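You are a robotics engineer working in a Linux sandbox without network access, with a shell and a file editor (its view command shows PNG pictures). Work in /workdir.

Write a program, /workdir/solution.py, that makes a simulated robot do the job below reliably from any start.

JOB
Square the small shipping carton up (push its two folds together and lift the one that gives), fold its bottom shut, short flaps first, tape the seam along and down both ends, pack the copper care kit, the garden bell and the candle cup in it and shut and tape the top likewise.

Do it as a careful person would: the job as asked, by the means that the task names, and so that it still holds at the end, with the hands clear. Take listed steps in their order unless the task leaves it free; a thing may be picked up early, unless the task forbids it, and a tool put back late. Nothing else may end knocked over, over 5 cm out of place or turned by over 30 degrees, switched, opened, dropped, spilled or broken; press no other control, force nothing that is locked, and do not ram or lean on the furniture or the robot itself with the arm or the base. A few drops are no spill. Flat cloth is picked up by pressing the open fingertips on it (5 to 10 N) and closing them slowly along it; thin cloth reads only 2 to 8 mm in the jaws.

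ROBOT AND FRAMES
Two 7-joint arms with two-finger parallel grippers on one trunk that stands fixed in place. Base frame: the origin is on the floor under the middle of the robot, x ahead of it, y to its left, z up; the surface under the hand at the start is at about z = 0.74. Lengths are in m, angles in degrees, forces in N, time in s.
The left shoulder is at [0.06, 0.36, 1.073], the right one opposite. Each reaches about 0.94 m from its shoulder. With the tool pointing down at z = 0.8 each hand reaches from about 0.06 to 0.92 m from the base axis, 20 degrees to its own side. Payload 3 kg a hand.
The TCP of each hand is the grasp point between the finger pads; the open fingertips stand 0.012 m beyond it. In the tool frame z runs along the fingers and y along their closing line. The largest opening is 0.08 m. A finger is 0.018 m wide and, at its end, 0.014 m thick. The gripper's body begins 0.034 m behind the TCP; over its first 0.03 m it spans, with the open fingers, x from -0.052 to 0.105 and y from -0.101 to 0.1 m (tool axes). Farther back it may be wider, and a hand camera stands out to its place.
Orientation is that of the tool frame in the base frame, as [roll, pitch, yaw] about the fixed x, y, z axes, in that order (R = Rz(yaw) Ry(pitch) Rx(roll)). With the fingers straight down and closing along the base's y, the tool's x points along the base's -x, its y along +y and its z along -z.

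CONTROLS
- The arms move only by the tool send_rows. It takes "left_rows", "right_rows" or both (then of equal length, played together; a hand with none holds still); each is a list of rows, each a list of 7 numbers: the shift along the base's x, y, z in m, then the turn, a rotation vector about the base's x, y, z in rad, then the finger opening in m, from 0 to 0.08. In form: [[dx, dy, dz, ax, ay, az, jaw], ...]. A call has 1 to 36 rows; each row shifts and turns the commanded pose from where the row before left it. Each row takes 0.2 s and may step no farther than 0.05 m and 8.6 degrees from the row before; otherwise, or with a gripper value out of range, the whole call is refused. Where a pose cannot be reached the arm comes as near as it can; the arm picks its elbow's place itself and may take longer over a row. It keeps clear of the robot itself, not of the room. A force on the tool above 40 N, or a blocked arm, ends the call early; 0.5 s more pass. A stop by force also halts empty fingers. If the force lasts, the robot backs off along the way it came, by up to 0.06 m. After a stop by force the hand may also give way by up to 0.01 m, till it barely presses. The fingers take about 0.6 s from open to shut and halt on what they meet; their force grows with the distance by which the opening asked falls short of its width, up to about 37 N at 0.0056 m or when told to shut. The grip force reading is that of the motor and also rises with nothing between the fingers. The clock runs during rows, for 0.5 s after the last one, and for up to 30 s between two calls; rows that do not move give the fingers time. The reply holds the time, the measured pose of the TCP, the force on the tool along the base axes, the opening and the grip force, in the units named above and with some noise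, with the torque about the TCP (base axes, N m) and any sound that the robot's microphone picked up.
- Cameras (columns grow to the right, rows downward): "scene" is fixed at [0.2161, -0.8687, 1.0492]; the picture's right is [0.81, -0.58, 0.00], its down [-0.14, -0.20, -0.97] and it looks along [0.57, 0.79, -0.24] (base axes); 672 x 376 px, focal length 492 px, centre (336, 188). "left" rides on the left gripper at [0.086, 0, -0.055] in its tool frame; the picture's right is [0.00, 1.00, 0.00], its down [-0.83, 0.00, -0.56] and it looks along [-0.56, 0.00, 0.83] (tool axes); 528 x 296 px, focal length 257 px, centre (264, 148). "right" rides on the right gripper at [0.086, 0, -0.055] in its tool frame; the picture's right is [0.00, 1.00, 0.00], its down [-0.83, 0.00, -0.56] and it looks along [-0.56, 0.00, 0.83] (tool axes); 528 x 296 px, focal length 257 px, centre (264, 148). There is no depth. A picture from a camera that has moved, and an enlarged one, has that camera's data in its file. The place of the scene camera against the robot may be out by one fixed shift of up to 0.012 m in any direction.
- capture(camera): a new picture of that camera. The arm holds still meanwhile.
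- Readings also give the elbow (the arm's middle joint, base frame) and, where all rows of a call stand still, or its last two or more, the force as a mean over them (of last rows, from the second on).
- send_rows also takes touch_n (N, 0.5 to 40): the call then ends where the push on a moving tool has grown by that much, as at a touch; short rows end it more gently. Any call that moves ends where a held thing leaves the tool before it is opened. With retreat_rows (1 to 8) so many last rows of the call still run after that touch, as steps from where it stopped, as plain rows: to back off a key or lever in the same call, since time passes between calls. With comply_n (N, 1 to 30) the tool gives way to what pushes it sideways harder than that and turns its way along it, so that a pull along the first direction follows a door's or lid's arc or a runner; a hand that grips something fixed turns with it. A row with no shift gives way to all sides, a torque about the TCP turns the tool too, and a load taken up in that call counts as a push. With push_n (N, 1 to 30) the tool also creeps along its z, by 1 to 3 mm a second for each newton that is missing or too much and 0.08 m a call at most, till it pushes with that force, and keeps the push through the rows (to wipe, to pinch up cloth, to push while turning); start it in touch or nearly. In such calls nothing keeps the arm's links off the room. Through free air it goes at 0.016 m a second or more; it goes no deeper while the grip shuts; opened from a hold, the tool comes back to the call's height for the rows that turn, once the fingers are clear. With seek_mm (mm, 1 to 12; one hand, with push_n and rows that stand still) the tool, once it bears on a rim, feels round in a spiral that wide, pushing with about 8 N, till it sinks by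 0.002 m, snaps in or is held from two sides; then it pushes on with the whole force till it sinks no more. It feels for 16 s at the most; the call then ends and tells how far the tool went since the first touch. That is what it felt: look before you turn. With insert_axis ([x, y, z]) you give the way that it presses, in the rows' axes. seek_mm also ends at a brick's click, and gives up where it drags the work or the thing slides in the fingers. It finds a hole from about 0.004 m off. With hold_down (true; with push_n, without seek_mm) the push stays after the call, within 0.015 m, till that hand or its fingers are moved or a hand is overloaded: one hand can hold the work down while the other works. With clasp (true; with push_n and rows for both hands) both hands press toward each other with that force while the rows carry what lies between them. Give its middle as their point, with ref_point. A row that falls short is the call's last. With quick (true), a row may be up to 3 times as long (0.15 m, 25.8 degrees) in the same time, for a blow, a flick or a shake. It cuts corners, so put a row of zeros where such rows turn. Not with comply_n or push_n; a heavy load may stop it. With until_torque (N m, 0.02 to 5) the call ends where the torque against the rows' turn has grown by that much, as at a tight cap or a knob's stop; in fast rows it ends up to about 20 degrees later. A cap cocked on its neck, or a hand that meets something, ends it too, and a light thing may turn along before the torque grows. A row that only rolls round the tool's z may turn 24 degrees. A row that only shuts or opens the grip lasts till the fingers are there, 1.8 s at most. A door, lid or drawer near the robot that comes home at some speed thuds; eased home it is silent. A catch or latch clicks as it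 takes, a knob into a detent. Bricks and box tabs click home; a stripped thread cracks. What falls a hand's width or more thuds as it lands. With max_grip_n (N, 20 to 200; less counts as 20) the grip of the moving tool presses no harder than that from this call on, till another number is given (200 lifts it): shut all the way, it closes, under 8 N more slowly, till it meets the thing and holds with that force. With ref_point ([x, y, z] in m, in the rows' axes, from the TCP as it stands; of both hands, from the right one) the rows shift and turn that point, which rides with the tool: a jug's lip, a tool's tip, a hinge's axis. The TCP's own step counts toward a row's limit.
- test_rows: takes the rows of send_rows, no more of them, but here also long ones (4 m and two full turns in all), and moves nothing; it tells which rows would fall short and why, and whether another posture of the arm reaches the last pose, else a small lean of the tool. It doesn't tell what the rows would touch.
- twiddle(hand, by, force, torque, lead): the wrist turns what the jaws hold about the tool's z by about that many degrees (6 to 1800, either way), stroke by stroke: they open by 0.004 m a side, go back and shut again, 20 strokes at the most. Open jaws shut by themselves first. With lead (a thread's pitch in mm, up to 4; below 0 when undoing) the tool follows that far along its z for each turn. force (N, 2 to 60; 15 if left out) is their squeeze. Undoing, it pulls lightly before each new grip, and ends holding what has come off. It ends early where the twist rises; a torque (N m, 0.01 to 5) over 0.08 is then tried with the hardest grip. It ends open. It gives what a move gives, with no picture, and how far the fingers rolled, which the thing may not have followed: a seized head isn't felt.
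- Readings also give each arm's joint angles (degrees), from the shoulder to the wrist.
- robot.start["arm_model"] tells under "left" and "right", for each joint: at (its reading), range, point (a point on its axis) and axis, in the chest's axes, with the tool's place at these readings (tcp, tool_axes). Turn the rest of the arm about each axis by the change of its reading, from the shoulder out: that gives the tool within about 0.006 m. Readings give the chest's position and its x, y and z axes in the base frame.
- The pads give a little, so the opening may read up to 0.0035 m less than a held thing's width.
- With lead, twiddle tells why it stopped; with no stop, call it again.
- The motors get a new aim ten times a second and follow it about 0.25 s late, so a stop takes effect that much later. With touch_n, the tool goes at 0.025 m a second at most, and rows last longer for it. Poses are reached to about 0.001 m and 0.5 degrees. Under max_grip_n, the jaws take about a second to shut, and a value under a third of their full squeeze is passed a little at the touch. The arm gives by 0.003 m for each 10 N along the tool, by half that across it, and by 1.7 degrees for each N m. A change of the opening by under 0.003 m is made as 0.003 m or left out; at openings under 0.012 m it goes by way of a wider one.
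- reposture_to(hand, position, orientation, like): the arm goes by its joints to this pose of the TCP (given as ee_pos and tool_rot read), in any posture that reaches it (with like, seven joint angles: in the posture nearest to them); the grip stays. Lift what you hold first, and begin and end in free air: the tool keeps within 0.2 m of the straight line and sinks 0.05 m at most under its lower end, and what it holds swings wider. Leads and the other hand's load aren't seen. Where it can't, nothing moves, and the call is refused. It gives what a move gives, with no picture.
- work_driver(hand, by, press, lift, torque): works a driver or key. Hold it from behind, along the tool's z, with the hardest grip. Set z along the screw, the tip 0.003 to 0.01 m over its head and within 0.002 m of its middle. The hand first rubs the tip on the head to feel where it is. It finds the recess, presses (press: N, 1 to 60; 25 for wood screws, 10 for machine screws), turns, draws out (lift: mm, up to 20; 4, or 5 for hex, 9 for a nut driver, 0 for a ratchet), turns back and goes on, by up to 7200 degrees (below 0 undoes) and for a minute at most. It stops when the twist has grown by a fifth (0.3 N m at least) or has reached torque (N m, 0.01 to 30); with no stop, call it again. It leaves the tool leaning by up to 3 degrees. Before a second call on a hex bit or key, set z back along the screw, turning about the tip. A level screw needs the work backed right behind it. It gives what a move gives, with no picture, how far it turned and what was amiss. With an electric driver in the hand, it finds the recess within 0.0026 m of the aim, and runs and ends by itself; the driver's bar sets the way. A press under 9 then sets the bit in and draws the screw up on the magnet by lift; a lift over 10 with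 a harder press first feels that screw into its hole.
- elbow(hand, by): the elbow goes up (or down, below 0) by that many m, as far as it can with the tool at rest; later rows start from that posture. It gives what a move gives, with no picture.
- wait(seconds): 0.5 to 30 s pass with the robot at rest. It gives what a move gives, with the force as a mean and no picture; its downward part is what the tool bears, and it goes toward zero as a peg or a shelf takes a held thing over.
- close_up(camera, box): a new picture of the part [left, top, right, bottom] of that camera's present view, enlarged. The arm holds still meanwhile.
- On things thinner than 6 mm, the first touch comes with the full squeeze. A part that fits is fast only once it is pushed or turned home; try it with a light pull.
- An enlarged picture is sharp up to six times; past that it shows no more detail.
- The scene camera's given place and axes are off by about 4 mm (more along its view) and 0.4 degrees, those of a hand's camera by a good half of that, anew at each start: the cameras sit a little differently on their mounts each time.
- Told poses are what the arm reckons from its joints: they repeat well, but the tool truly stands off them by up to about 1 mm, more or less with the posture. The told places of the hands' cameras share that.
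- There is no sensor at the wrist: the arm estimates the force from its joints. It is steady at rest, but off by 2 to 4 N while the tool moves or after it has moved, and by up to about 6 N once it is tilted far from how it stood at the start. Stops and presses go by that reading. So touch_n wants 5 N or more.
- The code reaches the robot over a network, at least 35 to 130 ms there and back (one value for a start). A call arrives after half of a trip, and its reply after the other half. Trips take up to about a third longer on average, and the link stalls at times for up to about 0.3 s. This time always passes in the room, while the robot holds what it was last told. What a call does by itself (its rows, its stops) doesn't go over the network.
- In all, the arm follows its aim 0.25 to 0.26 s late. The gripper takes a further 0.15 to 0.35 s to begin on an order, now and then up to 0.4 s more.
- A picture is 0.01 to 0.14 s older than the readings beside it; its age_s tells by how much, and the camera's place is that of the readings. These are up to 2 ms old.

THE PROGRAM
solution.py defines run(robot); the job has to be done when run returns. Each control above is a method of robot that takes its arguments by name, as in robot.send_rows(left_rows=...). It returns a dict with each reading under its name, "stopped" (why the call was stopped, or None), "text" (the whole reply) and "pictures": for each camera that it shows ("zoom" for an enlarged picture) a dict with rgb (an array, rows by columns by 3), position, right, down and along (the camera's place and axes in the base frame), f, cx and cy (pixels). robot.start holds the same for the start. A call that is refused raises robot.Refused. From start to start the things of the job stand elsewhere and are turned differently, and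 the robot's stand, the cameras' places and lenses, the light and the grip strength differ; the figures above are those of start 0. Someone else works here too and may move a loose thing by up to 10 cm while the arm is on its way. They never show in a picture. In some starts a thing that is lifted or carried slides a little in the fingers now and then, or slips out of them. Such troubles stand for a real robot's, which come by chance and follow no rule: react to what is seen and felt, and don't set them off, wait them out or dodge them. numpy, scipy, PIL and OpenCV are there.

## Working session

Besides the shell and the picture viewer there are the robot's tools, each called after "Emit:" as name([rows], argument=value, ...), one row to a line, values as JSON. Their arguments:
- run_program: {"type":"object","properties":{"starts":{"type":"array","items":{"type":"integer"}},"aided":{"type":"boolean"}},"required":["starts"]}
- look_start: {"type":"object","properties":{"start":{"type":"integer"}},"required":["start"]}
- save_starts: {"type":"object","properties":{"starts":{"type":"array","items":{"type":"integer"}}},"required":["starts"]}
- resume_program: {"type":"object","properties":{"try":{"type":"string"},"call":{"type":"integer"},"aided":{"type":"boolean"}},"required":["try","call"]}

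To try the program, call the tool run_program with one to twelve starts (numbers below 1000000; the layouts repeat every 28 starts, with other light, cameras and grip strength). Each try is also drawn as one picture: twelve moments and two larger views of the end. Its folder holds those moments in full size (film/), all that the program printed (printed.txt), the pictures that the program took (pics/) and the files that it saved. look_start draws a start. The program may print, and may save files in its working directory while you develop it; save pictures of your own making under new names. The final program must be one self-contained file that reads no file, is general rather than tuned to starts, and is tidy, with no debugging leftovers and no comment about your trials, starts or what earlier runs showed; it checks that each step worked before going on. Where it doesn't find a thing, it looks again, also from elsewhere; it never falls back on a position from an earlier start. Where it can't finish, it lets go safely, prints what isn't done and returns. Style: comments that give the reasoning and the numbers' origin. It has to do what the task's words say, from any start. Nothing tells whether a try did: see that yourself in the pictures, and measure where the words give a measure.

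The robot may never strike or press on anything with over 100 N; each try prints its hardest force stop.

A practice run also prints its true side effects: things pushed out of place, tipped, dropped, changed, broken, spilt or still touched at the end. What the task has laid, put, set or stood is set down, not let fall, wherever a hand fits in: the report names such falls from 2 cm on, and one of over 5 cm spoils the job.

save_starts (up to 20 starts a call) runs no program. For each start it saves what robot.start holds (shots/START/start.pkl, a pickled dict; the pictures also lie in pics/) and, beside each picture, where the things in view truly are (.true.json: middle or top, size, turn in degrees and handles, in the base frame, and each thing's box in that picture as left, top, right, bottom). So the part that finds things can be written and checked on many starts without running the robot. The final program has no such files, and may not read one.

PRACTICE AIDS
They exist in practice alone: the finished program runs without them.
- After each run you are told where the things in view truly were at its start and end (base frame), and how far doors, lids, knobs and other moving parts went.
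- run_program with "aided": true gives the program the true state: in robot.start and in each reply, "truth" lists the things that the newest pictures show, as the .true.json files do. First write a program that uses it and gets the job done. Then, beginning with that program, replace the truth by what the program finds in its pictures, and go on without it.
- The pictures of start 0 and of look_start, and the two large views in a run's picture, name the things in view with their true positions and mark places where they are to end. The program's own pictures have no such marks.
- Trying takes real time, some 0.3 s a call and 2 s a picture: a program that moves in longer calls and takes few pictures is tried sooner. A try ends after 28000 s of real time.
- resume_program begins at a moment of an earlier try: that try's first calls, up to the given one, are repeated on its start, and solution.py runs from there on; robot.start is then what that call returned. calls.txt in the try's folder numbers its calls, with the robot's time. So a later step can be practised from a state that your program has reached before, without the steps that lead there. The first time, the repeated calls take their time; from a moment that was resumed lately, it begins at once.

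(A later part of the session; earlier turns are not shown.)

```bash
cd /workdir && cat src/e_2_job.py
```

```text
# ---------------------------------------------------------------------------------------
# The job
# ---------------------------------------------------------------------------------------
class Job:
    """Each step raises Trouble if a check fails, and can be begun again after recover()."""

    def __init__(self, robot):
        self.arms = Arms(robot)
        self.eyes = Eyes(robot, self.arms)
        self.left_edge = None   # of the table (y)
        self.box = None         # as last seen
        self.gun_home = None    # where the gun lay when it was taken, until it is back there
        self.goods = {}         # those that are still on the table
        self.held = {}          # by hand: the name of what it holds, and the pose it took it in
        self.squaring_y = WORK[1]
        self.calibrated = False
        self.failures = Trouble, robot.Refused, ValueError, cv2.error     # the last two: a useless picture

    def steps(self):
        return [
            ("find the things", self.survey),
            ("move the goods aside", self.park_goods),
            ("square the carton up", self.square_up),
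            ("stand it up", self.stand_up),
            ("fold the bottom's short flaps", self.fold_short_flaps),
            ("fold the bottom's long flaps", self.fold_long_flaps),
            ("tape the bottom", self.seal),
            ("turn the box over", self.turn_over),
            ("spread the top's long flaps", self.spread_long_flaps),
            ("pack the care kit", lambda: self.pack("kit")),
            ("pack the bell", lambda: self.pack("bell")),
            ("pack the cup", lambda: self.pack("cup")),
            ("raise the top's long flaps", self.raise_long_flaps),
            ("fold the top's short flaps", self.fold_short_flaps),
            ("fold the top's long flaps", self.fold_long_flaps),
            ("tape the top", self.seal),
            ("put the tape gun back", self.tidy_gun),
        ]

    def attempt(self, name, step):
        """Returns whether the step could be done. If not, the hands are left clear."""
        for tries in range(8):
            try:
                if self.holds("left") or self.holds("right"):
                    raise Trouble("a hand is not empty")
                if tries and self.box is not None:
                    self.look_at_box()
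                step()
                return True
            except self.failures as trouble:
                print(f"Trying to {name}: {trouble}")
                self.recover()
        return False

    def recover(self):
        """Put back what the hands hold and bring them to rest, as far as that goes."""
        actions = [(self.back_off, "right"), (self.back_off, "left")]
        for hand in HANDS:
            actions += [(self.put_back, hand), (self.rest, hand), (self.take_resting_posture, hand)]
        for action, hand in actions:
            for _ in range(2):
                try:
                    action(hand)
                    break
                except self.failures as trouble:
                    print(f"Getting clear: {trouble}")

    def holds(self, hand):
        """The gun's handle, the thinnest thing that is carried, reads 22 mm."""
        if not 0.015 < self.arms.gap(hand) < 0.065:
            self.held.pop(hand, None)
        return hand in self.held

    def put_back(self, hand):
        if self.holds(hand):
            name, (p, R, _) = self.held[hand]
            if name == "gun":
                return self.put_gun_back()
            self.rise_and_fly(**{hand: Pose(at_height(p, 1.0), R)})
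            self.set_down(hand, Pose(p, R))

    def back_off(self, hand):
        arms = self.arms
        p, R, jaw = arms.pose(hand)
        if not self.holds(hand):
            if jaw < 0.045:
                arms.grip(hand, 0.05)
            p = p - 0.025 * at_height(R[:, 2], 0)      # fingers that point at a wall leave it
        arms.move(speed=0.1, **{hand: [Pose(p), raised(hand, Pose(p, R), OVER_ALL)]})

    # ----- helpers ---------------------------------------------------------------------
    def rise_and_fly(self, height=OVER_ALL, **goals):
        """First straight up, then to the goals. A hand that holds something stays shut."""
        ways = {}
        for hand, goal in goals.items():
            jaw = None if self.holds(hand) else OPEN
            ways[hand] = [raised(hand, self.arms.aim[hand], height), goal._replace(jaw=jaw)]
        self.arms.fly(**ways)

    def rest(self, *hands):
        hands = hands or HANDS
        self.rise_and_fly(**{hand: REST[hand] for hand in hands})
        for hand in hands:
            self.take_resting_posture(hand)

    def take_resting_posture(self, hand):
        """The elbow drifts with every move. An arm that has got stuck at a joint's end comes
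        home this way too, if it is clear of the things."""
        if not self.holds(hand) and self.arms.pose(hand).p[2] > OVER_ALL - 0.03:
            self.arms.take_posture(hand, REST[hand], REST_JOINTS[hand])

    def both(self, pose_of, steps, speed, touch=None):
        """Move the hands in mirror image through pose_of(hand, *step) for each step."""
        ways = {hand: [pose_of(hand, *step) for step in steps] for hand in HANDS}
        return self.arms.move(speed=speed, turn=25, touch=touch, **ways)

    def approach(self, pose_of, steps):
        """Fly both hands to the box, and make sure that it is still there."""
        self.arms.fly(**{hand: [pose_of(hand, *step) for step in steps] for hand in HANDS})
        self.confirm_box()

    # ----- looking ---------------------------------------------------------------------
    def confirm_box(self):
        if self.eyes.has_moved(self.eyes.shoot(*HANDS), self.box):
            raise Trouble("the carton is not where it was")

    def search(self, find, *hands, height=OVER_ALL):
        """Look from one lookout after the other until find(views) succeeds."""
        for index in range(len(LOOKOUTS["left"])):
            self.rise_and_fly(height, **{hand: LOOKOUTS[hand][index] for hand in hands})
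            try:
                return find(self.eyes.shoot(*hands))
            except Trouble as trouble:
                last = trouble
        raise last

    def look_at_box(self, expected=None):
        """From the resting poses, or else from the lookouts. The carton should be as
        expected, but may still be as it was."""
        def find(views):
            if expected is None and self.box.is_flat:
                return self.eyes.find_flat(views)
            return self.eyes.find_box(views, [self.box] if expected is None else [expected, self.box])

        try:
            self.box = find(self.eyes.shoot(*HANDS))
        except Trouble:
            self.box = self.search(find, *HANDS)
            self.rest()
        return self.box

    def survey(self):
        def find_flat(views):
            self.left_edge = self.left_edge or self.eyes.find_left_edge(views[0])
            return self.eyes.find_flat(views)

        self.box = self.search(find_flat, *HANDS, height=0)
        gun = self.search(self.eyes.find_gun, "right")
        self.look_at_goods(SIZE)
        # While squaring, the right camera is low and reaches 0.385 m to the right of the
        # lower long wall's middle; it has to stay clear of the gun's roll.
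        self.squaring_y = max(WORK[1] - 0.01, gun.place(ROLL_AT)[1] + ROLL_RADIUS + 0.385)

    def look_at_goods(self, names):
        missing = list(names)

        def find(views):
            for name in list(missing):
                try:
                    seen, known = self.eyes.find_good(name, views, self.box), self.goods.get(name)
                except Trouble:
                    continue
                # From afar, standing and tipped can look alike; the last close look knew better.
                unmoved = known and np.linalg.norm(seen.centre - known.centre) < 0.01
                if not (unmoved and seen.tipped != known.tipped):
                    self.goods[name] = seen
                missing.remove(name)
            if missing:
                raise Trouble(f"the {missing[0]} is not in sight")

        self.search(find, "left")

    # ----- goods -----------------------------------------------------------------------
    def obstacles(self, name):
        others = [good for good in self.goods.values() if good.name != name]
        if self.box.is_flat:
            return others
        with_spread_flaps = 0.23, 2 * (HALF_SHORT + FLAP), 0.19
        return others + [Obstacle(self.box.centre, self.box.yaw, with_spread_flaps, False)]

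    def packing_grasp(self, good):
        """The pose in which a good can be taken for packing as it stands, or None."""
        how = packing(good)
        for pose, _, _ in grasps("left", good, how.ahead, how.up, [how.lean], self.obstacles(good.name)):
            if strain("left", pose) < 0.9:
                return pose
        return None

    def strip_start(self):
        """Turning the box over, the left camera comes down to 26 mm over the table up to
        0.245 m to the left of the box's middle. The goods wait beyond that."""
        return max(self.squaring_y, WORK[1]) + 0.255

    def is_parked(self, good):
        in_strip = footprint(good)[:, 1].min() > self.strip_start() - 0.008
        return in_strip and self.packing_grasp(good) is not None

    def parking_places(self, good):
        """Free places in the strip, the best first."""
        half = good.size[0] / 2
        first = self.strip_start() + half
        rated = []
        for x in SLOTS.values():
            for y in np.arange(first, max(self.left_edge - half - 0.015, first) + 0.001, 0.015):
                place = good._replace(centre=vec(x, y, TABLE), yaw=-90.0)
                room = room_around(place, self.obstacles(good.name))
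                if room > 0.025 and self.packing_grasp(place):
                    cost = abs(x - SLOTS[good.name]) + 0.5 * abs(y - first - 0.02) + 10 * (0.05 - room)
                    rated.append((cost, place))
        return [place for _, place in sorted(rated, key=lambda entry: entry[0])]

    def nearer_places(self, good):
        """Free places beside the carton that the left hand reaches well, the nearest first."""
        flat = Obstacle(self.box.centre, self.box.yaw, (0.38, 0.27, 0.02), False)
        obstacles = self.obstacles(good.name) + [flat]
        places = [good._replace(centre=vec(x, y, TABLE), yaw=-90.0)
                  for x in np.arange(0.6, 0.79, 0.02) for y in np.arange(0.0, self.left_edge - 0.06, 0.02)]
        free = [place for place in places if room_around(place, obstacles) > 0.03 and
                np.linalg.norm(outward("left", place.centre)) < NEAR - 0.01]
        return sorted(free, key=lambda place: np.linalg.norm(place.centre - good.centre))[:20]

    def take(self, hand, good, grasp):
        """Close a hand on a good, after a look from above and one from beside it."""
        arms = self.arms
        arms.fly(**{hand: Pose(grasp.p + 0.1 * EZ, grasp.R, OPEN)})
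        seen = self.goods[good.name] = self.eyes.find_good(good.name, self.eyes.shoot(hand), self.box)
        turn = 0.0 if good.round else wrap(seen.yaw - good.yaw, 180)
        if np.linalg.norm(seen.centre - good.centre) > 0.02 or abs(turn) > 15 or seen.tipped != good.tipped:
            raise Trouble(f"the {good.name} does not lie as it was seen")
        grasp = Pose(seen.centre + rot(EZ, turn) @ (grasp.p - good.centre), rot(EZ, turn) @ grasp.R)
        arms.move(speed=0.1, **{hand: Pose(grasp.p + 0.05 * EZ, grasp.R)})
        if arms.move(touch=12, **{hand: grasp}):
            raise Trouble(f"a finger came down on the {good.name}")
        if not self.eyes.lies_there(*self.eyes.shoot(hand), seen):
            raise Trouble(f"the {good.name} is not between the fingers")
        arms.grip(hand, 0.0)
        self.held[hand] = good.name, grasp
        if not self.holds(hand):
            raise Trouble(f"the fingers missed the {good.name}")

    def set_down(self, hand, goal, jaw=OPEN):
        """Lower a hand's load and let go. If it has slid in the fingers, it lands early."""
        self.arms.move(speed=0.07, **{hand: Pose(goal.p + 0.025 * EZ, goal.R)})
        self.arms.move(touch=7, **{hand: Pose(goal.p + 0.0005 * EZ)})
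        self.arms.grip(hand, jaw)
        self.held.pop(hand, None)

    def transfer(self, hand, good, places):
        """Bring a good to one of the places. Returns whether there was a way to."""
        arms = self.arms
        for grasp, goal in transfers(hand, good, places, self.obstacles(good.name)):
            # 0.07 m lifts its foot over the other goods.
            way = [Pose(p + up * EZ, R) for (p, R, _), heights in
                   ((grasp, (0.1, 0, 0.07)), (goal, (0.07, 0, 0.1))) for up in heights]
            if arms.can_fly(hand, way):
                self.take(hand, good, grasp)
                arms.move(speed=0.08, **{hand: arms.shifted(hand, 0.07 * EZ)})
                arms.fly(speed=0.15, **{hand: way[3]})
                self.set_down(hand, goal)
                return True
        return False

    def drag(self, hand, good):
        """Press on a good and draw it 7 cm nearer. Returns whether there was a way to."""
        out = azimuth(outward(hand, good.centre))
        for swerve in (0, 30, -30, 60, -60):
            goal = good._replace(centre=good.centre - 0.07 * heading(out + swerve))
            # The arm gives by 3 mm for 10 N.
            stations = (good, 0.08), (good, 0.012), (good, -0.0025), (goal, -0.0025), (goal, 0.08)
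            way = [tip_pose(place.centre + (good.size[2] + up) * EZ, leaning(out, 45), 0.01, TIP_FAR_SIDE)
                   for place, up in stations]
            if room_around(goal, self.obstacles(good.name)) > 0.015 and self.arms.can_fly(hand, way):
                self.arms.fly(**{hand: way[:2]})
                self.arms.move(speed=0.02, **{hand: way[2:4]})
                self.arms.move(speed=0.1, **{hand: way[4]})
                return True
        return False

    def park(self, waiting):
        """Make one move toward parking these goods, by the first means that works."""
        far = [good for good in waiting if np.linalg.norm(outward("left", good.centre)) > NEAR]
        between_slots = [good for good in self.goods.values()
                         if min(abs(good.centre[0] - x) for x in SLOTS.values()) > 0.012]
        if (any(self.transfer("left", good, self.parking_places(good)) for good in waiting) or
                any(self.transfer("left", good, self.nearer_places(good)) for good in far)):
            return
        if far:
            self.rise_and_fly(left=LEFT_ASIDE)
            if any(self.transfer("right", good, self.nearer_places(good)) for good in far):
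                return self.rest("right")
        # Only the kit is flat enough to be dragged without tipping.
        for hand in HANDS:
            if any(self.drag(hand, good) for good in far if good.name == "kit"):
                return self.rest(hand)
< truncated lines 307-531 >
...yaw=box.yaw + t * turn)
                angle = lean + min(1.0, 3 * t) * (last - lean)
                p = now.point(0, -HALF_SHORT + out * sin(angle), out * cos(angle))
                return Pose(p, rot(now.along, -angle) @ leaning(now.yaw + 180), jaw)

            arms.fly(right=pose(0, 0.122, 0.05))
            self.confirm_box()
            arms.move(right=pose(0), speed=0.08)
            if not 0.001 < arms.grip("right", 0.0) < 0.01:
                raise Trouble("the fingers missed the long flap")
            self.box = box._replace(yaw=box.yaw + turn / 2)       # should it stop on the way
            arms.move(right=[pose(t) for t in np.arange(1, 7) / 6], speed=0.1, turn=25)
            arms.grip("right", 0.04)
            arms.move(right=pose(1, 0.122))
            self.rest("right")
            self.look_at_box(box._replace(centre=place, yaw=yaw, flaps=(*box.flaps[:3], last)))
        raise Trouble("the box does not follow its flap")

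    # ----- flaps -----------------------------------------------------------------------
    def fold_short_flaps(self):
        """With the seam along y, each hand pushes a short flap in and down with one finger
        and then draws it toward its wall. Bent to 160 degrees it springs back to about level."""
        def pose(hand, inside, up):
            # `inside`: the pad of the inner finger from the wall. The hands are moved a
            # little away from their cameras, which must clear the near long flap.
            along = SIDE[hand] * (HALF_LONG - BOARD / 2 - inside + OPEN / 2)
            point = self.box.point(along, 0.012, up - BOARD)
            return tip_pose(point, leaning(self.box.yaw + 90), OPEN, TIP_MIDDLE)

        self.swivel(90)
        for hold in (5, 15, 25):
            self.approach(pose, [(-0.035, 0.13)])
            self.both(pose, [(-0.035, 0.055)], 0.1)
            self.both(pose, [(0, 0.055), (0.02, 0.04), (0.02, 0), (0.019, -0.036)], 0.06)
            self.both(pose, [(0.011, -0.036)], 0.03)
            self.arms.wait(hold)
            self.both(pose, [(0.02, -0.036), (0.02, 0.0), (0.01, 0.06), (0.0, 0.13)], 0.06)
            self.rest()
            box = self.look_at_box(self.box._replace(flaps=(95.0, 95.0, *self.box.flaps[2:])))
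            # Under 87 degrees they would catch the long flaps.
            if min(box.flaps[:2]) > 60 and min(self.eyes.short_flap_angles(self.eyes.views, box)) > 87:
                return
        raise Trouble("the short flaps do not stay down")

    def at_long_flap(self, hand, inside, up, lean=45):
        """With the seam along x: both fingertips of a hand `inside` the long wall on its
        side and `up` from the hinge, the hand leaning in from outside."""
        point = self.box.point(0, SIDE[hand] * (FLAP - inside), up)
        return tip_pose(point, leaning(self.box.yaw + 90 * SIDE[hand], -lean), 0.06)

    def with_long_flaps(self, angle):
        return self.box._replace(flaps=(*self.box.flaps[:2], angle, angle))

    def spread_long_flaps(self):
        """Bend the long flaps out to 120 degrees; they stay at about 60, out of the hand's way."""
        def pose(hand, inside, up):
            return self.at_long_flap(hand, inside, up, 25)

        self.approach(pose, [(0, 0.13)])
        self.both(pose, [(0.013, 0.087), (0.026, 0.054)], 0.1)
        self.both(pose, [(-0.02, 0.052), (-0.045, 0.03), (-0.053, 0.002), (-0.046, -0.026)], 0.08)
        self.both(pose, [(-0.05, 0.002), (-0.04, 0.037), (-0.02, 0.062), (-0.02, 0.12)], 0.1)
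        self.rest()
        if max(self.look_at_box(self.with_long_flaps(-60.0)).flaps[2:]) > -45:
            raise Trouble("the long flaps do not stay spread")

    def raise_long_flaps(self):
        """Push the spread flaps 43 degrees past upright. They spring back to lean in a little,
        into the short flaps' way, so they are then nudged out to 20 degrees."""
        pose = self.at_long_flap
        self.rest()
        if min(self.look_at_box().flaps[2:]) < -25:
            self.approach(pose, [(-0.1, 0.12)])
            self.both(pose, [(-0.1, 0.03, 50), (-0.085, 0.005, 60)], 0.15)
            self.both(pose, [(-0.05, 0.012, 60), (-0.03, 0.03, 60), (-0.005, 0.05, 50),
                             (0.025, 0.04), (0.029, 0.037)], 0.08)
            self.both(pose, [(0.01, 0.05), (-0.03, 0.06), (-0.04, 0.11, 35)], 0.1)
            self.box = self.with_long_flaps(7.0)
        self.approach(pose, [(0.008, 0.12, 25)])
        self.both(pose, [(0.021, 0.087, 25), (0.034, 0.054, 25), (-0.003, 0.054, 25)], 0.08)
        self.both(pose, [(0.025, 0.06, 25), (0.008, 0.13, 25)], 0.08)
        self.rest()
        if not all(-25 < angle < 1 for angle in self.look_at_box(self.with_long_flaps(-8.0)).flaps[2:]):
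            raise Trouble("the long flaps do not stand up")

    def fold_long_flaps(self):
        """Fold both long flaps flat at once, so that the light box does not tip. After
        10 s they spring back to about 45 degrees, where one hand can cover both."""
        pose = self.at_long_flap
        if self.box.flaps[3] < 25:
            self.swivel(0)
        self.approach(pose, [(-0.06, 0.12)])
        self.both(pose, [(-0.045, 0.05)], 0.1)
        if self.both(pose, [(-0.005, 0.05), (0.025, 0.04), (0.045, 0.02)], 0.05, touch=15):
            raise Trouble("something is in the long flaps' way")
        self.both(pose, [(0.05, 0.003), (0.05, 0.0)], 0.025)
        self.arms.wait(10)
        self.both(pose, [(0.045, 0.025), (0.01, 0.05), (-0.03, 0.09)], 0.06)
        self.rest()
        if min(self.look_at_box(self.with_long_flaps(45.0)).flaps[2:]) < 33:
            raise Trouble("the long flaps spring back too far")

    # ----- tape ------------------------------------------------------------------------
    def seal(self):
        box = self.box
        if self.tape_on_top(box) and self.is_sealed():      # when the step is begun again
            return
        # The far wall is near the end of the right arm's reach.
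        if box.centre[0] > WORK[0] + 0.008 or np.linalg.norm(box.centre - WORK) > 0.03 or abs(box.yaw) > 6:
            low = box.hinge - 0.04
            self.turn_between_hands(box.centre, box.yaw + 90, HALF_SHORT + BOARD / 2, WORK,
                                    [(0, 35, low + rise) for rise in (0, 0.012, 0.012, 0.001)])
            self.look_at_box()
        self.hold_seam()
        self.take_gun()
        self.tape()
        self.put_gun_back()
        self.rest()
        self.look_at_box(self.box)
        if not self.is_sealed():
            raise Trouble("the strip does not reach from wall to wall")

    def is_sealed(self):
        """Each hand looks at one end. To get behind the far wall, the right one turns its
        camera outward and looks back between its fingers."""
        box = self.box
        for hand, end, pose in (("left", -1, view_pose(box.point(-0.08, 0, 0), -10, 45, 0.34)),
                                ("right", 1, Pose(box.point(0.13, -0.02, 0.09), leaning(box.yaw, 22)))):
            self.arms.fly(**{hand: [Pose(pose.p + 0.05 * EZ, pose.R), pose]})
            taped = self.eyes.is_taped(*self.eyes.shoot(hand), box, end)
            self.rest(hand)
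            if not taped:
                return False
        return True

    def hold_seam(self):
        """The left hand holds both long flaps down near their near end, a finger on each."""
        def pose(up, jaw):
            return tip_pose(self.box.point(-0.08, 0, up), leaning(self.box.yaw + 180, -30), jaw)

        self.arms.fly(left=pose(0.1, OPEN))
        self.confirm_box()
        self.arms.move(left=[pose(0.03, OPEN), pose(0.012, 0.07)], speed=0.05)
        self.arms.move(left=[pose(0.003, 0.06), pose(-0.008, 0.06)], speed=0.012)
        self.box = self.with_long_flaps(90.0)
        self.confirm_box()

    def box_and_hand(self):
        """What the right hand must avoid while the left one holds the seam."""
        return Obstacle(self.box.centre, self.box.yaw, (0.26, 0.18, 0.4), False)

    def first_free(self, ways):
        """The first of the ways that the right hand can go, or None."""
        for way in ways:
            if (min(clearance(pose, [self.box_and_hand()]) for pose in way) > 0.003 and
                    self.arms.can_fly("right", way)):
                return way
        return None

    def nudge(self, ways):
        """Topple or drag the gun with the shut fingers. Returns whether there was a way to."""
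        way = self.first_free(ways)
        if way:
            self.arms.fly(right=way[:2])
            self.arms.move(right=way[2:-1], speed=0.05)
            self.arms.move(right=way[-1])
        return bool(way)

    def draw_out(self, gun):
        """Slide the gun into the clearing. Returns whether there was a way to."""
        arms = self.arms
        way = self.first_free(drawings(gun, self.box_and_hand()))
        if way:
            arms.fly(right=way[:2])
            if arms.move(right=way[2], touch=12):
                raise Trouble("a finger came down on the gun")
            arms.grip("right", 0.0)
            arms.move(right=way[3:-1], speed=0.08, turn=25)
            arms.grip("right", OPEN)
            arms.move(right=way[-1])
        return bool(way)

    def ready_gun(self):
        """The gun as it lies ready to be taken. If it has slipped out of the fingers, it may
        have to be drawn out or laid flat first. Turned farther left than 45 degrees, its
        nose would sweep past the box."""
        for _ in range(5):
            gun = self.search(self.eyes.find_gun, "right")
            way = [gun_grasp(gun, 0.1), gun_grasp(gun, 0)]
            if gun.lies_flat and -100 < gun.yaw < 45 and self.first_free([way]):
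                return gun
            self.gun_home = self.gun_home or gun
            if not (self.nudge(topplings(gun)) or self.draw_out(gun) or
                    self.nudge(draggings(gun, self.box_and_hand()))):
                break
        raise Trouble("the gun does not lie where it can be taken")

    def take_gun(self):
        arms = self.arms
        arms.fly(right=gun_grasp(self.ready_gun(), 0.1))
        gun = self.eyes.find_gun(self.eyes.shoot("right"))
        if not gun.lies_flat:
            raise Trouble("the gun does not lie as it was seen")
        arms.move(right=[gun_grasp(gun, 0.1), gun_grasp(gun, 0.04)], speed=0.12)
        if arms.move(right=gun_grasp(gun, 0), touch=12):
            raise Trouble("a finger came down on the gun")
        arms.grip("right", 0.0)
        if not 0.018 < arms.gap("right") < 0.026 or np.abs(self.eyes.find_slide()[:2]).max() > 0.008:
            raise Trouble("the fingers missed the gun's handle")
        self.held["right"] = "gun", gun_grasp(gun, 0)
        self.gun_home = self.gun_home or gun
        way = gun_way(gun, GUN_GRIP, 0.05)
        arms.move(right=way[0], speed=0.06)
        arms.fly(right=way[1:])

    def put_gun_back(self):
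        arms, home = self.arms, self.gun_home
        try:
            grip, clearance = slid_grip(self.eyes.find_slide()), 0.05
        except Trouble:
            grip, clearance = slid_grip((0.05, 0, 0)), 0.12       # somewhere along the handle
        goal = Pose(home.place(grip.p), home.R @ grip.R)
        arms.fly(right=gun_way(home, grip, clearance)[::-1])
        self.set_down("right", goal, 0.05)
        arms.move(right=Pose(goal.p + 0.15 * EZ))
        gun = self.search(self.eyes.find_gun, "right")
        off = np.linalg.norm(gun.place(ROLL_AT) - home.place(ROLL_AT))
        # Half of what counts as displaced.
        if gun.lies_flat and off < 0.025 and abs(wrap(gun.yaw - home.yaw)) < 15:
            self.gun_home = None

    def tidy_gun(self):
        """Needed only if the gun has slipped or slid on its way back."""
        if self.gun_home:
            self.take_gun()
            self.put_gun_back()
            self.rest("right")
        if self.gun_home:
            raise Trouble("the gun does not lie where it lay")

    def tape(self):
        """Run the roller up the far wall, along the seam and down the near wall."""
        roller = Roller(self.arms, self.eyes, self.box)
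        roller.come_beside()
        self.arms.heard = ""
        try:
            self.tape_far_wall(roller)
            self.tape_seam(roller)
            self.tape_near_wall(roller)
        finally:
            roller.leave()

    @staticmethod
    def tape_far_wall(roller):
        """The roller meets the wall at 0.126 m, and the gun gives by 2 mm for each newton.
        The tape sticks from 4 N on, which is about all that a weak grip can bring. So the
        gun leans over the box as far as its side plate allows, and its weight helps."""
        roller.roll((0.134, -0.051, 8), speed=0.1)
        if roller.follow_slide():
            roller.roll((0.134, -0.051, 8))
        roller.roll((0.111, -0.051, 5), speed=0.03)
        # The push has to keep growing, for jaws that were prised open do not spring back.
        roller.roll((0.098, -0.004, 8), speed=0.05)
        # The roller is lifted over the edge, where it would catch; the tape bridges the gap.
        roller.roll((0.108, 0.006, 8), (0.108, 0.016, 4))
        roller.follow_slide()

    def tape_seam(self, roller):
        arms, box = self.arms, self.box
        roller.roll((0.102, 0.015))
        if not roller.press((0.1, 0.006), EZ):
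            raise Trouble("the roller does not bear on the flaps as it should")
        if "snap" in arms.heard:
            raise Trouble("the tape has torn at the far edge")
        roller.roll((0.02, 0.006))
        # The tape now holds the far half, and the left hand moves out of the gun's lane.
        beside = leaning(box.yaw + 90, -40)
        arms.move(left=arms.shifted("left", vec(-0.03, 0, 0.05)))
        arms.fly(left=[arms.shifted("left", 0.1 * EY), tip_pose(box.point(0.02, 0.06, 0.035), beside, 0.06)])
        arms.move(left=tip_pose(box.point(0.02, 0.06, 0.008), beside), speed=0.05)
        arms.move(left=tip_pose(box.point(0.02, 0.06, -0.0075), beside), speed=0.012)
        if roller.follow_slide():
            roller.roll((0.01, 0.006))
        roller.roll((-0.108, 0.006))

    def tape_near_wall(self, roller):
        # Round the edge the gun swings until it points at the wall, clear of the edge.
        roller.roll((-0.122, 0.007, 15), (-0.131, 0.0, 35), (-0.132, -0.01, 60), (-0.131, -0.016, 82))
        roller.follow_slide()
        roller.press((-0.118, -0.016, 82), -self.box.along)
        roller.roll((-0.117, -0.046, 82))
        # Backing off pulls the tape over the blade.
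        roller.roll((-0.135, -0.046, 70), (-0.15, -0.046, 45), (-0.2, -0.046, 25), speed=0.08)


def run(robot):
    job = Job(robot)
    steps = job.steps()
    for index, (name, step) in enumerate(steps):
        if not job.attempt(name, step):
            print("Not done: " + ", ".join(name for name, _ in steps[index:]) + ".")
            return
    print("The goods are packed and the carton is taped at both ends.")
```

```bash
cd /workdir && sed -n 300,420p src/e_2_job.py
```

```text
            self.rise_and_fly(left=LEFT_ASIDE)
            if any(self.transfer("right", good, self.nearer_places(good)) for good in far):
                return self.rest("right")
        # Only the kit is flat enough to be dragged without tipping.
        for hand in HANDS:
            if any(self.drag(hand, good) for good in far if good.name == "kit"):
                return self.rest(hand)
        if not any(self.transfer("left", good, self.parking_places(good)) for good in between_slots):
            raise Trouble("there is no way to move the goods aside")

    def park_goods(self):
        for _ in range(9):
            self.look_at_goods(self.goods)
            waiting = [good for good in self.goods.values() if not self.is_parked(good)]
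            if not waiting:
                return
            self.park(sorted(waiting, key=lambda good: -good.size[2]))
        raise Trouble("the goods are still in the way")

    def make_room(self, good):
        """Park the goods anew. From one that has come to lie close to it, the box is first
        drawn away by 0.15 m, which lets the hand's bar in between."""
        if not any(transfers("left", good, self.parking_places(good), self.obstacles(good.name))):
            self.swivel(0, WORK - 0.15 * EY)
        self.park_goods()
        self.rest()

    def in_box(self, how, height):
        box = self.box
        return Pose(box.centre + how.across * box.across + height * EZ, leaning(box.yaw - 90, how.box_lean))

    def is_packed(self, name):
        self.arms.fly(left=self.in_box(PACKING["kit"], 0.26))
        return self.eyes.is_in_box(name, *self.eyes.shoot("left"), self.box)

    def pack(self, name):
        try:
            self.look_at_goods([name])
        except Trouble:
            if not self.is_packed(name):       # as it would be, had it slipped out over the box
                raise
        else:
            self.put_in_box(name)
            if not self.is_packed(name):
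                raise Trouble(f"the {name} is not seen in the box")
        del self.goods[name]

    def put_in_box(self, name):
        arms = self.arms
        if self.packing_grasp(self.goods[name]) is None:
            self.make_room(self.goods[name])
        self.swivel(0)
        good = self.goods[name]
        how, grasp = packing(good), self.packing_grasp(good)
        if grasp is None:
            raise Trouble(f"there is no room to take the {name}")
        self.take("left", good, grasp)
        above = self.in_box(how, 0.26)
        arms.move(left=Pose(at_height(arms.aim["left"].p, above.p[2])), speed=0.1)
        arms.fly(left=above, speed=0.15)
        self.confirm_box()
        arms.move(left=self.in_box(how, how.height + 0.1), speed=0.07)
        if arms.move(left=self.in_box(how, how.height + 0.025), touch=20):
            raise Trouble(f"something in the box is in the {name}'s way")
        self.set_down("left", self.in_box(how, how.height), 0.07)
        arms.move(left=above, speed=0.1)

    # ----- the flat carton -------------------------------------------------------------
    def slide_flat(self):
        """Slide the carton under the open right fingers to where it is squared."""
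        arms = self.arms
        goal = vec(WORK[0], self.squaring_y - 0.075, TABLE)
        for _ in range(6):
            self.rise_and_fly(0.9, right=view_pose(self.box.centre, 0, 22, 0.42))
            flat = self.box = self.eyes.find_flat(self.eyes.shoot("right"))
            turn = wrap(90 - flat.yaw)
            if np.linalg.norm(goal - flat.centre) < 0.012 and abs(turn) < 4:
                return
            turn = np.clip(turn, -60, 60)

            def pose(t, up):
                # The carton only turns with the fingers while it slides, hence the detour.
                p = flat.centre + t * (goal - flat.centre) + 0.04 * sin(180 * t) * EY + up * EZ
                return tip_pose(p, leaning(180 + (t - 0.5) * turn), OPEN, TIP_MIDDLE)

            arms.fly(right=[pose(0, 0.12), pose(0, 0.025)])
            # The carton is 12 mm thick; 5 mm less gives about 12 N.
            arms.move(right=pose(0, 0.007), speed=0.03)
            arms.move(right=[pose(0.5, 0.007), pose(1, 0.007)], speed=0.08, turn=20)
            arms.move(right=pose(1, 0.1))
            self.box = flat._replace(centre=goal, yaw=flat.yaw + turn)
        raise Trouble("the flat carton does not slide into place")

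    def calibrate(self):
        """Three views for each camera, from different sides and distances."""
        views = self.eyes.shoot(*HANDS)
        for hand in HANDS:
            target = self.box.centre + (0.06 * EY if hand == "left" else 0)
            for turn, slant, distance in ((10, 28, 0.30), (-100, 32, 0.36)):
                self.arms.fly(**{hand: view_pose(target, turn * SIDE[hand], slant, distance)})
                views += self.eyes.shoot(hand)
            self.rest(hand)
        self.box = self.eyes.calibrate(views, self.box)
        self.calibrated = True

    def square_up(self):
        if self.box.is_flat:
            self.slide_flat()
            self.rest()
            if self.calibrated:
                self.look_at_box()
            else:
                self.calibrate()
        if abs(self.box.shear) > 15:
            self.push_folds()
        if abs(self.box.shear) > 15:
            raise Trouble("the carton does not stay square")

    def push_folds(self):
        """Push the folds together. The right one gives: it is led up and over in an arc."""
        arms, box = self.arms, self.box
```

```bash
cd /workdir && cat src/c_things.py src/b_arms.py
```

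```text
# ---------------------------------------------------------------------------------------
# The things of the job (sizes measured on them)
# ---------------------------------------------------------------------------------------
BOARD = 0.0036           # thickness of the corrugated board
HALF_LONG = 0.1118       # middle of the box to the middle of a short wall
HALF_SHORT = 0.0768      # middle of the box to the middle of a long wall
WALL = 0.111             # height of the walls
FLAP = 0.075             # hinge to free edge
FLAT_SHEAR = -88.0       # the flat carton is a tube that is sheared this far


def block(low, high):
    """The corners of a block whose edges run along the axes."""
    return np.array([(x, y, z) for x in (low[0], high[0]) for y in (low[1], high[1])
                     for z in (low[2], high[2])], float)


def rings(*profile):
    """Points of a body of revolution about z, from (height, radius) pairs."""
    around = np.arange(0, 360, 10)
    return np.vstack([np.column_stack([r * cos(around), r * sin(around), np.full(len(around), z)])
                      for z, r in profile])


class Box(namedtuple("Box", "stance centre yaw shear flaps", defaults=(0.0, (0.0,) * 4))):
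    """The carton. `stance` is "lying" (on a long wall), "inverted" (on its top flaps) or
    "upright". `centre` is the point of the table under its middle, `yaw` the direction
    of the long walls and `shear` how far the short walls lean that way. On the flat
    carton, yaw thus points from the raised fold, which gives, to the other one.
    `flaps` holds how far the upper flaps are bent inward: the short ones at +along and
    -along, then the long ones at +across and -across."""

    @property
    def is_flat(self):
        return self.shear < -80

    @property
    def along(self):
        return heading(self.yaw)

    @property
    def across(self):
        return heading(self.yaw + 90)

    @property
    def hinge(self):
        """Height over the table of the upper long flaps' hinges."""
        return FLAP + WALL + 0.0005 if self.stance == "inverted" else WALL + 0.002

    def point(self, along, across, up):
        """A point in the box's own directions; `up` counts from the long flaps' hinges."""
        return self.centre + along * self.along + across * self.across + (self.hinge + up) * EZ

    def shape(self):
        """Convex parts: the four upper flaps, the walls as one, and straight lower flaps."""
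        long, short = HALF_LONG - BOARD / 2, HALF_SHORT - BOARD / 2     # inside
        if self.stance == "lying":
            wide, axis = EZ, -self.across
            middle = self.centre + (BOARD + short * cos(self.shear)) * EZ
        else:
            wide, axis, middle = self.across, EZ, self.point(0, 0, -WALL / 2)
        slanted = wide * cos(self.shear) + self.along * sin(self.shear)
        square = self.along * cos(self.shear) - wide * sin(self.shear)
        # Of each wall: the middle of its inside, its direction, its outward normal and
        # its half length. The short flaps are hinged one board lower than the long ones.
        sides = [(middle + s * long * self.along, slanted, s * square, short, BOARD) for s in (1, -1)]
        sides += [(middle + s * short * slanted, self.along, s * wide, long, 0.0) for s in (1, -1)]
        upper, walls, lower = [], [], []
        for (inside, direction, out, half, lowered), angle in zip(sides, self.flaps):
            centre = inside + out * BOARD / 2
            panel = block((-half, -BOARD / 2, -WALL / 2), (half, BOARD / 2, WALL / 2))
            flap = block((0.002 - half, -BOARD / 2, 0), (half - 0.002, BOARD / 2, FLAP))
            bent = [direction, out * cos(angle) + axis * sin(angle), axis * cos(angle) - out * sin(angle)]
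            hinge = (WALL / 2 + 0.001 - lowered) * axis
            walls.append(centre + panel @ [direction, out, axis])
            upper.append(centre + hinge + flap @ bent)
            lower.append(centre - hinge + flap @ [direction, out, -axis])
        return upper + [np.vstack(walls)] + ([] if self.stance == "upright" else lower)


SIZE = {"kit": (0.092, 0.050, 0.032), "bell": (0.053, 0.053, 0.051), "cup": (0.049, 0.049, 0.038)}
GOOD_SHAPE = {
    "kit": [block((-0.045, -0.0247, 0), (0.045, 0.0247, 0.033))],
    "bell": [rings((0, 0.0263), (0.002, 0.0263), (0.011, 0.021)),
             rings((0.011, 0.021), (0.025, 0.0197), (0.032, 0.0135), (0.038, 0.003))],
    "cup": [rings((0, 0.0225), (0.038, 0.0233))]}
# Tipped over, the kit lies on a long side, the cup on its wall, the bell on rim and shoulder.
TIPPING = {"kit": rot(EX, 90), "bell": rot(EY, 102), "cup": rot(EY, 90)}


class Good(namedtuple("Good", "name centre yaw tipped", defaults=(0.0, False))):
    """A thing to be packed; `centre` is the point of the table under its middle, and `yaw`
    the direction of the kit's long side or of a tipped round one's axis."""

    @property
    def tilt(self):
        return TIPPING[self.name] if self.tipped else np.eye(3)

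    @property
    def size(self):
        return np.abs(self.tilt.round() @ SIZE[self.name])

    @property
    def round(self):
        return self.name != "kit" and not self.tipped

    def shape(self):
        R = rot(EZ, self.yaw) @ self.tilt
        parts = [(part - SIZE[self.name][2] / 2 * EZ) @ R.T for part in GOOD_SHAPE[self.name]]
        lowest = min(part[:, 2].min() for part in parts)
        return [self.centre + part - lowest * EZ for part in parts]


GUN_HEIGHT = 0.029                      # of the gun's origin, as it lies
ROLL_AT, ROLL_RADIUS = vec(0.1295, 0.027, 0), 0.053
ROLLER_AT = vec(0.2368, -0.0324, 0)     # the pressure roller
HANDLE = np.vstack([block((-0.058, -y, -z), (0.0685, y, z)) for y, z in ((0.0105, 0.0135), (0.006, 0.018))])
ROLL = ROLL_AT + rings((-0.0235, ROLL_RADIUS), (0.027, ROLL_RADIUS))
HUB = ROLL_AT + rings((0.0257, 0.037))
ROLLER = ROLLER_AT + rings((-0.024, 0.012), (0.024, 0.012))
# After a fall the gun can stand on edge, on the end of its handle and the rim of the roll.
ON_EDGE, ON_EDGE_HEIGHT = rot(EY, -21) @ rot(EX, -90), 0.032

# The gun is held by the very front of its handle: what the roller presses with is limited
# by the leverage that prises the jaws open. The camera is over the handle's rear, which
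# keeps the last joint in its range from one end wall to the other. In the gun's frame:
GUN_GRIP = Pose(vec(0.062, 0, 0), leaning(180, -10))


def slid_grip(slide):
    """GUN_GRIP after the gun has slid in the jaws by (x, z, turn about y)."""
    back = rot(EY, -slide[2])
    return Pose(GUN_GRIP.p - back @ vec(slide[0], 0, slide[1]), back @ GUN_GRIP.R)


class Gun(namedtuple("Gun", "p R")):
    """The tape gun's frame: origin in the middle of the handle, x toward the nose, z along
    the axis of the roll (up as it lies on the table)."""

    @property
    def yaw(self):
        return azimuth(self.R[:, 0])

    @property
    def lies_flat(self):
        return self.R[2, 2] > 0.9

    def place(self, points):
        return self.p + points @ self.R.T

# ---------------------------------------------------------------------------------------
# Arms
# ---------------------------------------------------------------------------------------
Pose = namedtuple("Pose", "p R jaw", defaults=(None, None))   # None: stays as it is
HANDS = ("left", "right")
SIDE = {"left": 1, "right": -1}
SHOULDER = {hand: vec(0.06, 0.36 * SIDE[hand], 1.073) for hand in HANDS}
OPEN = 0.08
CAMERA_AT = vec(0.086, 0, -0.055)          # hand camera, tool frame
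CAMERA_ALONG = unit(vec(-0.56, 0, 0.83))
# Fingers are 18 mm wide and end 12 mm beyond the TCP, so these are the two edges of their
# ends. A tool that leans touches with one of them.
TIP_CAMERA_SIDE = vec(0.009, 0, 0.012)
TIP_FAR_SIDE = vec(-0.009, 0, 0.012)
TIP_MIDDLE = vec(0, 0, 0.012)
# The last joint spans 328 degrees. As a twist about the vertical from DOWN, the middle of
# that span is here; a hand must not be turned through the side opposite to it.
TWIST_MIDDLE = {"left": -60.0, "right": 60.0}


def tip_pose(point, R, jaw=None, tip=TIP_CAMERA_SIDE):
    """The pose that puts an edge of the fingertips at `point`."""
    return Pose(point - R @ tip, R, jaw)


def view_pose(target, turn, slant, distance):
    """The pose from which the hand camera sees `target` in the middle of its picture,
    `slant` off the vertical, looking toward the azimuth `turn`."""
    R = rot(EZ, turn) @ rot(EY, 34.0 - slant) @ DOWN      # the camera is mounted at 34 degrees
    return Pose(target - R @ (CAMERA_ALONG * distance + CAMERA_AT), R, OPEN)


def swing_twist(hand, R):
    """Split a tool orientation into its lean (a rotation vector) and its twist."""
    axis = np.cross(-EZ, R[:, 2])
    size = np.linalg.norm(axis)
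    swing = axis / max(size, 1e-9) * np.arctan2(size, -R[2, 2])
    twist = azimuth((matrix(swing).T @ R @ DOWN.T)[:, 0])
    return swing, TWIST_MIDDLE[hand] + wrap(twist - TWIST_MIDDLE[hand])


class Arms:
    """Turns absolute poses into the robot's relative rows, and failures into Trouble."""

    def __init__(self, robot):
        self.robot = robot
        self.reading = robot.start
        self.heard = ""
        self.aim = {}
        for hand in HANDS:
            self.aim[hand] = self.pose(hand)

    def pose(self, hand):
        angles = self.reading[hand + "_tool_rot"]
        return Pose(vec(*self.reading[hand + "_ee_pos"]),
                    Rotation.from_euler("xyz", angles, degrees=True).as_matrix(),
                    self.gap(hand))

    def gap(self, hand):
        return min(max(self.reading[hand + "_finger_gap"], 0.0), OPEN)

    def force(self, hand):
        return vec(*self.reading[hand + "_ft_force"])

    def _aim_from_reading(self, hands):
        for hand in hands:
            self.aim[hand] = self.pose(hand)._replace(jaw=self.aim[hand].jaw)

    def _filled(self, pose, before):
        return Pose(*(old if new is None else new for new, old in zip(pose, before)))

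    def move(self, speed=0.2, turn=35.0, touch=None, **ways):
        """Move in straight lines through `left=` and/or `right=`, each a Pose or a list
        of them (lists of equal length are played together). Speeds are in m/s and deg/s.
        With `touch` (N) the move ends at a contact; returns whether it did."""
        ways = {h: [way] if isinstance(way, Pose) else way for h, way in ways.items()}
        rows = {hand: [] for hand in ways}
        now = {hand: self.aim[hand] for hand in ways}
        for poses in zip(*ways.values()):
            goal = {h: self._filled(pose, now[h]) for h, pose in zip(ways, poses)}
            step = {h: np.r_[goal[h].p - now[h].p, rotvec(goal[h].R @ now[h].R.T)] for h in ways}
            # A row lasts 0.2 s and may go 0.05 m and 8.6 degrees.
            count = max(max(np.linalg.norm(s[:3]) / min(0.2 * speed, 0.049),
                            np.degrees(np.linalg.norm(s[3:])) / min(0.2 * turn, 8.4))
                        for s in step.values())
            count = max(1, int(np.ceil(count - 1e-6)))
            for hand in ways:
                rows[hand] += [[*map(float, step[hand] / count), float(goal[hand].jaw)]] * count
            now = goal
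        options = {} if touch is None else {"touch_n": touch}
        for first in range(0, len(next(iter(rows.values()))), 36):
            part = {hand: rows[hand][first:first + 36] for hand in ways}
            try:
                reply = self.robot.send_rows(**{h + "_rows": part[h] for h in ways}, **options)
            except self.robot.Refused as refusal:
                raise Trouble(f"a move was refused ({refusal})")
            self.reading = reply
            self.heard += "".join(line for line in reply["text"].splitlines() if "heard" in line)
            for hand in ways:
                p, R, jaw = self.aim[hand]
                for row in part[hand]:
                    p, R, jaw = p + row[:3], matrix(row[3:6]) @ R, row[6]
                self.aim[hand] = Pose(p, R, jaw)
            if reply["stopped"] or "out of reach" in reply["text"]:
                self._aim_from_reading(ways)
                reason = reply["stopped"] or "a pose was out of reach"
                if touch is not None and "as was asked" in reason:
                    return True
                raise Trouble(reason)
        return False

    def _legs(self, ways):
        """Cut free-air moves into legs along which lean and twist change evenly and
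        apart, so that the wrist takes the way round that its last joint allows."""
        ways = {h: [way] if isinstance(way, Pose) else way for h, way in ways.items()}
        legs = {hand: [] for hand in ways}
        now = {hand: self.aim[hand] for hand in ways}
        for poses in zip(*ways.values()):
            goal = {h: self._filled(pose, now[h]) for h, pose in zip(ways, poses)}
            ends = {h: (*swing_twist(h, now[h].R), *swing_twist(h, goal[h].R)) for h in ways}
            count = 1 + int(max(abs(e[3] - e[1]) for e in ends.values()) / 33)
            for hand, (swing0, twist0, swing1, twist1) in ends.items():
                for t in np.arange(1, count + 1) / count:
                    lean = matrix(swing0 + t * (swing1 - swing0))
                    R = lean @ rot(EZ, twist0 + t * (twist1 - twist0)) @ DOWN
                    p = now[hand].p + t * (goal[hand].p - now[hand].p)
                    legs[hand].append(Pose(p, R, goal[hand].jaw))
            now = goal
        return legs

    def fly(self, speed=0.24, **ways):
        """Like move, but through free air. On arrival the aim is set to the measured
        pose, which clears any offset that earlier stops have left."""
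        # Two rows at rest let the arm catch up with its aim before it is read.
        legs = {hand: way + way[-1:] * 2 for hand, way in self._legs(ways).items()}
        self.move(speed=speed, turn=42, **legs)
        self._aim_from_reading(ways)

    def can_fly(self, hand, way):
        rows, now = [], self.aim[hand]
        for pose in self._legs({hand: way})[hand]:
            rows.append([*map(float, np.r_[pose.p - now.p, rotvec(pose.R @ now.R.T)]), OPEN])
            now = pose
        try:
            return "every row is in reach" in self.robot.test_rows(**{hand + "_rows": rows})["text"]
        except self.robot.Refused:
            return False

    def shifted(self, hand, by, jaw=None):
        return Pose(self.aim[hand].p + by, None, jaw)

    def grip(self, hand, jaw):
        """Open or shut the fingers and return their opening once they have come to rest."""
        self.move(**{hand: [Pose(None, None, jaw)] * 3})
        return self.gap(hand)

    def wait(self, seconds):
        self.reading = self.robot.wait(seconds=seconds)

    def take_posture(self, hand, pose, joints):
        """Go by the joints to a pose that they reach at about these angles."""
        if np.abs(vec(*self.reading[hand + "_joint angles"]) - joints).max() > 8:
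            angles = Rotation.from_matrix(pose.R).as_euler("xyz", degrees=True)
            try:
                self.reading = self.robot.reposture_to(
                    hand=hand, position=pose.p.tolist(), orientation=angles.tolist(), like=list(joints))
            except self.robot.Refused:
                self.reading = self.robot.elbow(hand=hand, by=0.3)
            self._aim_from_reading([hand])
```

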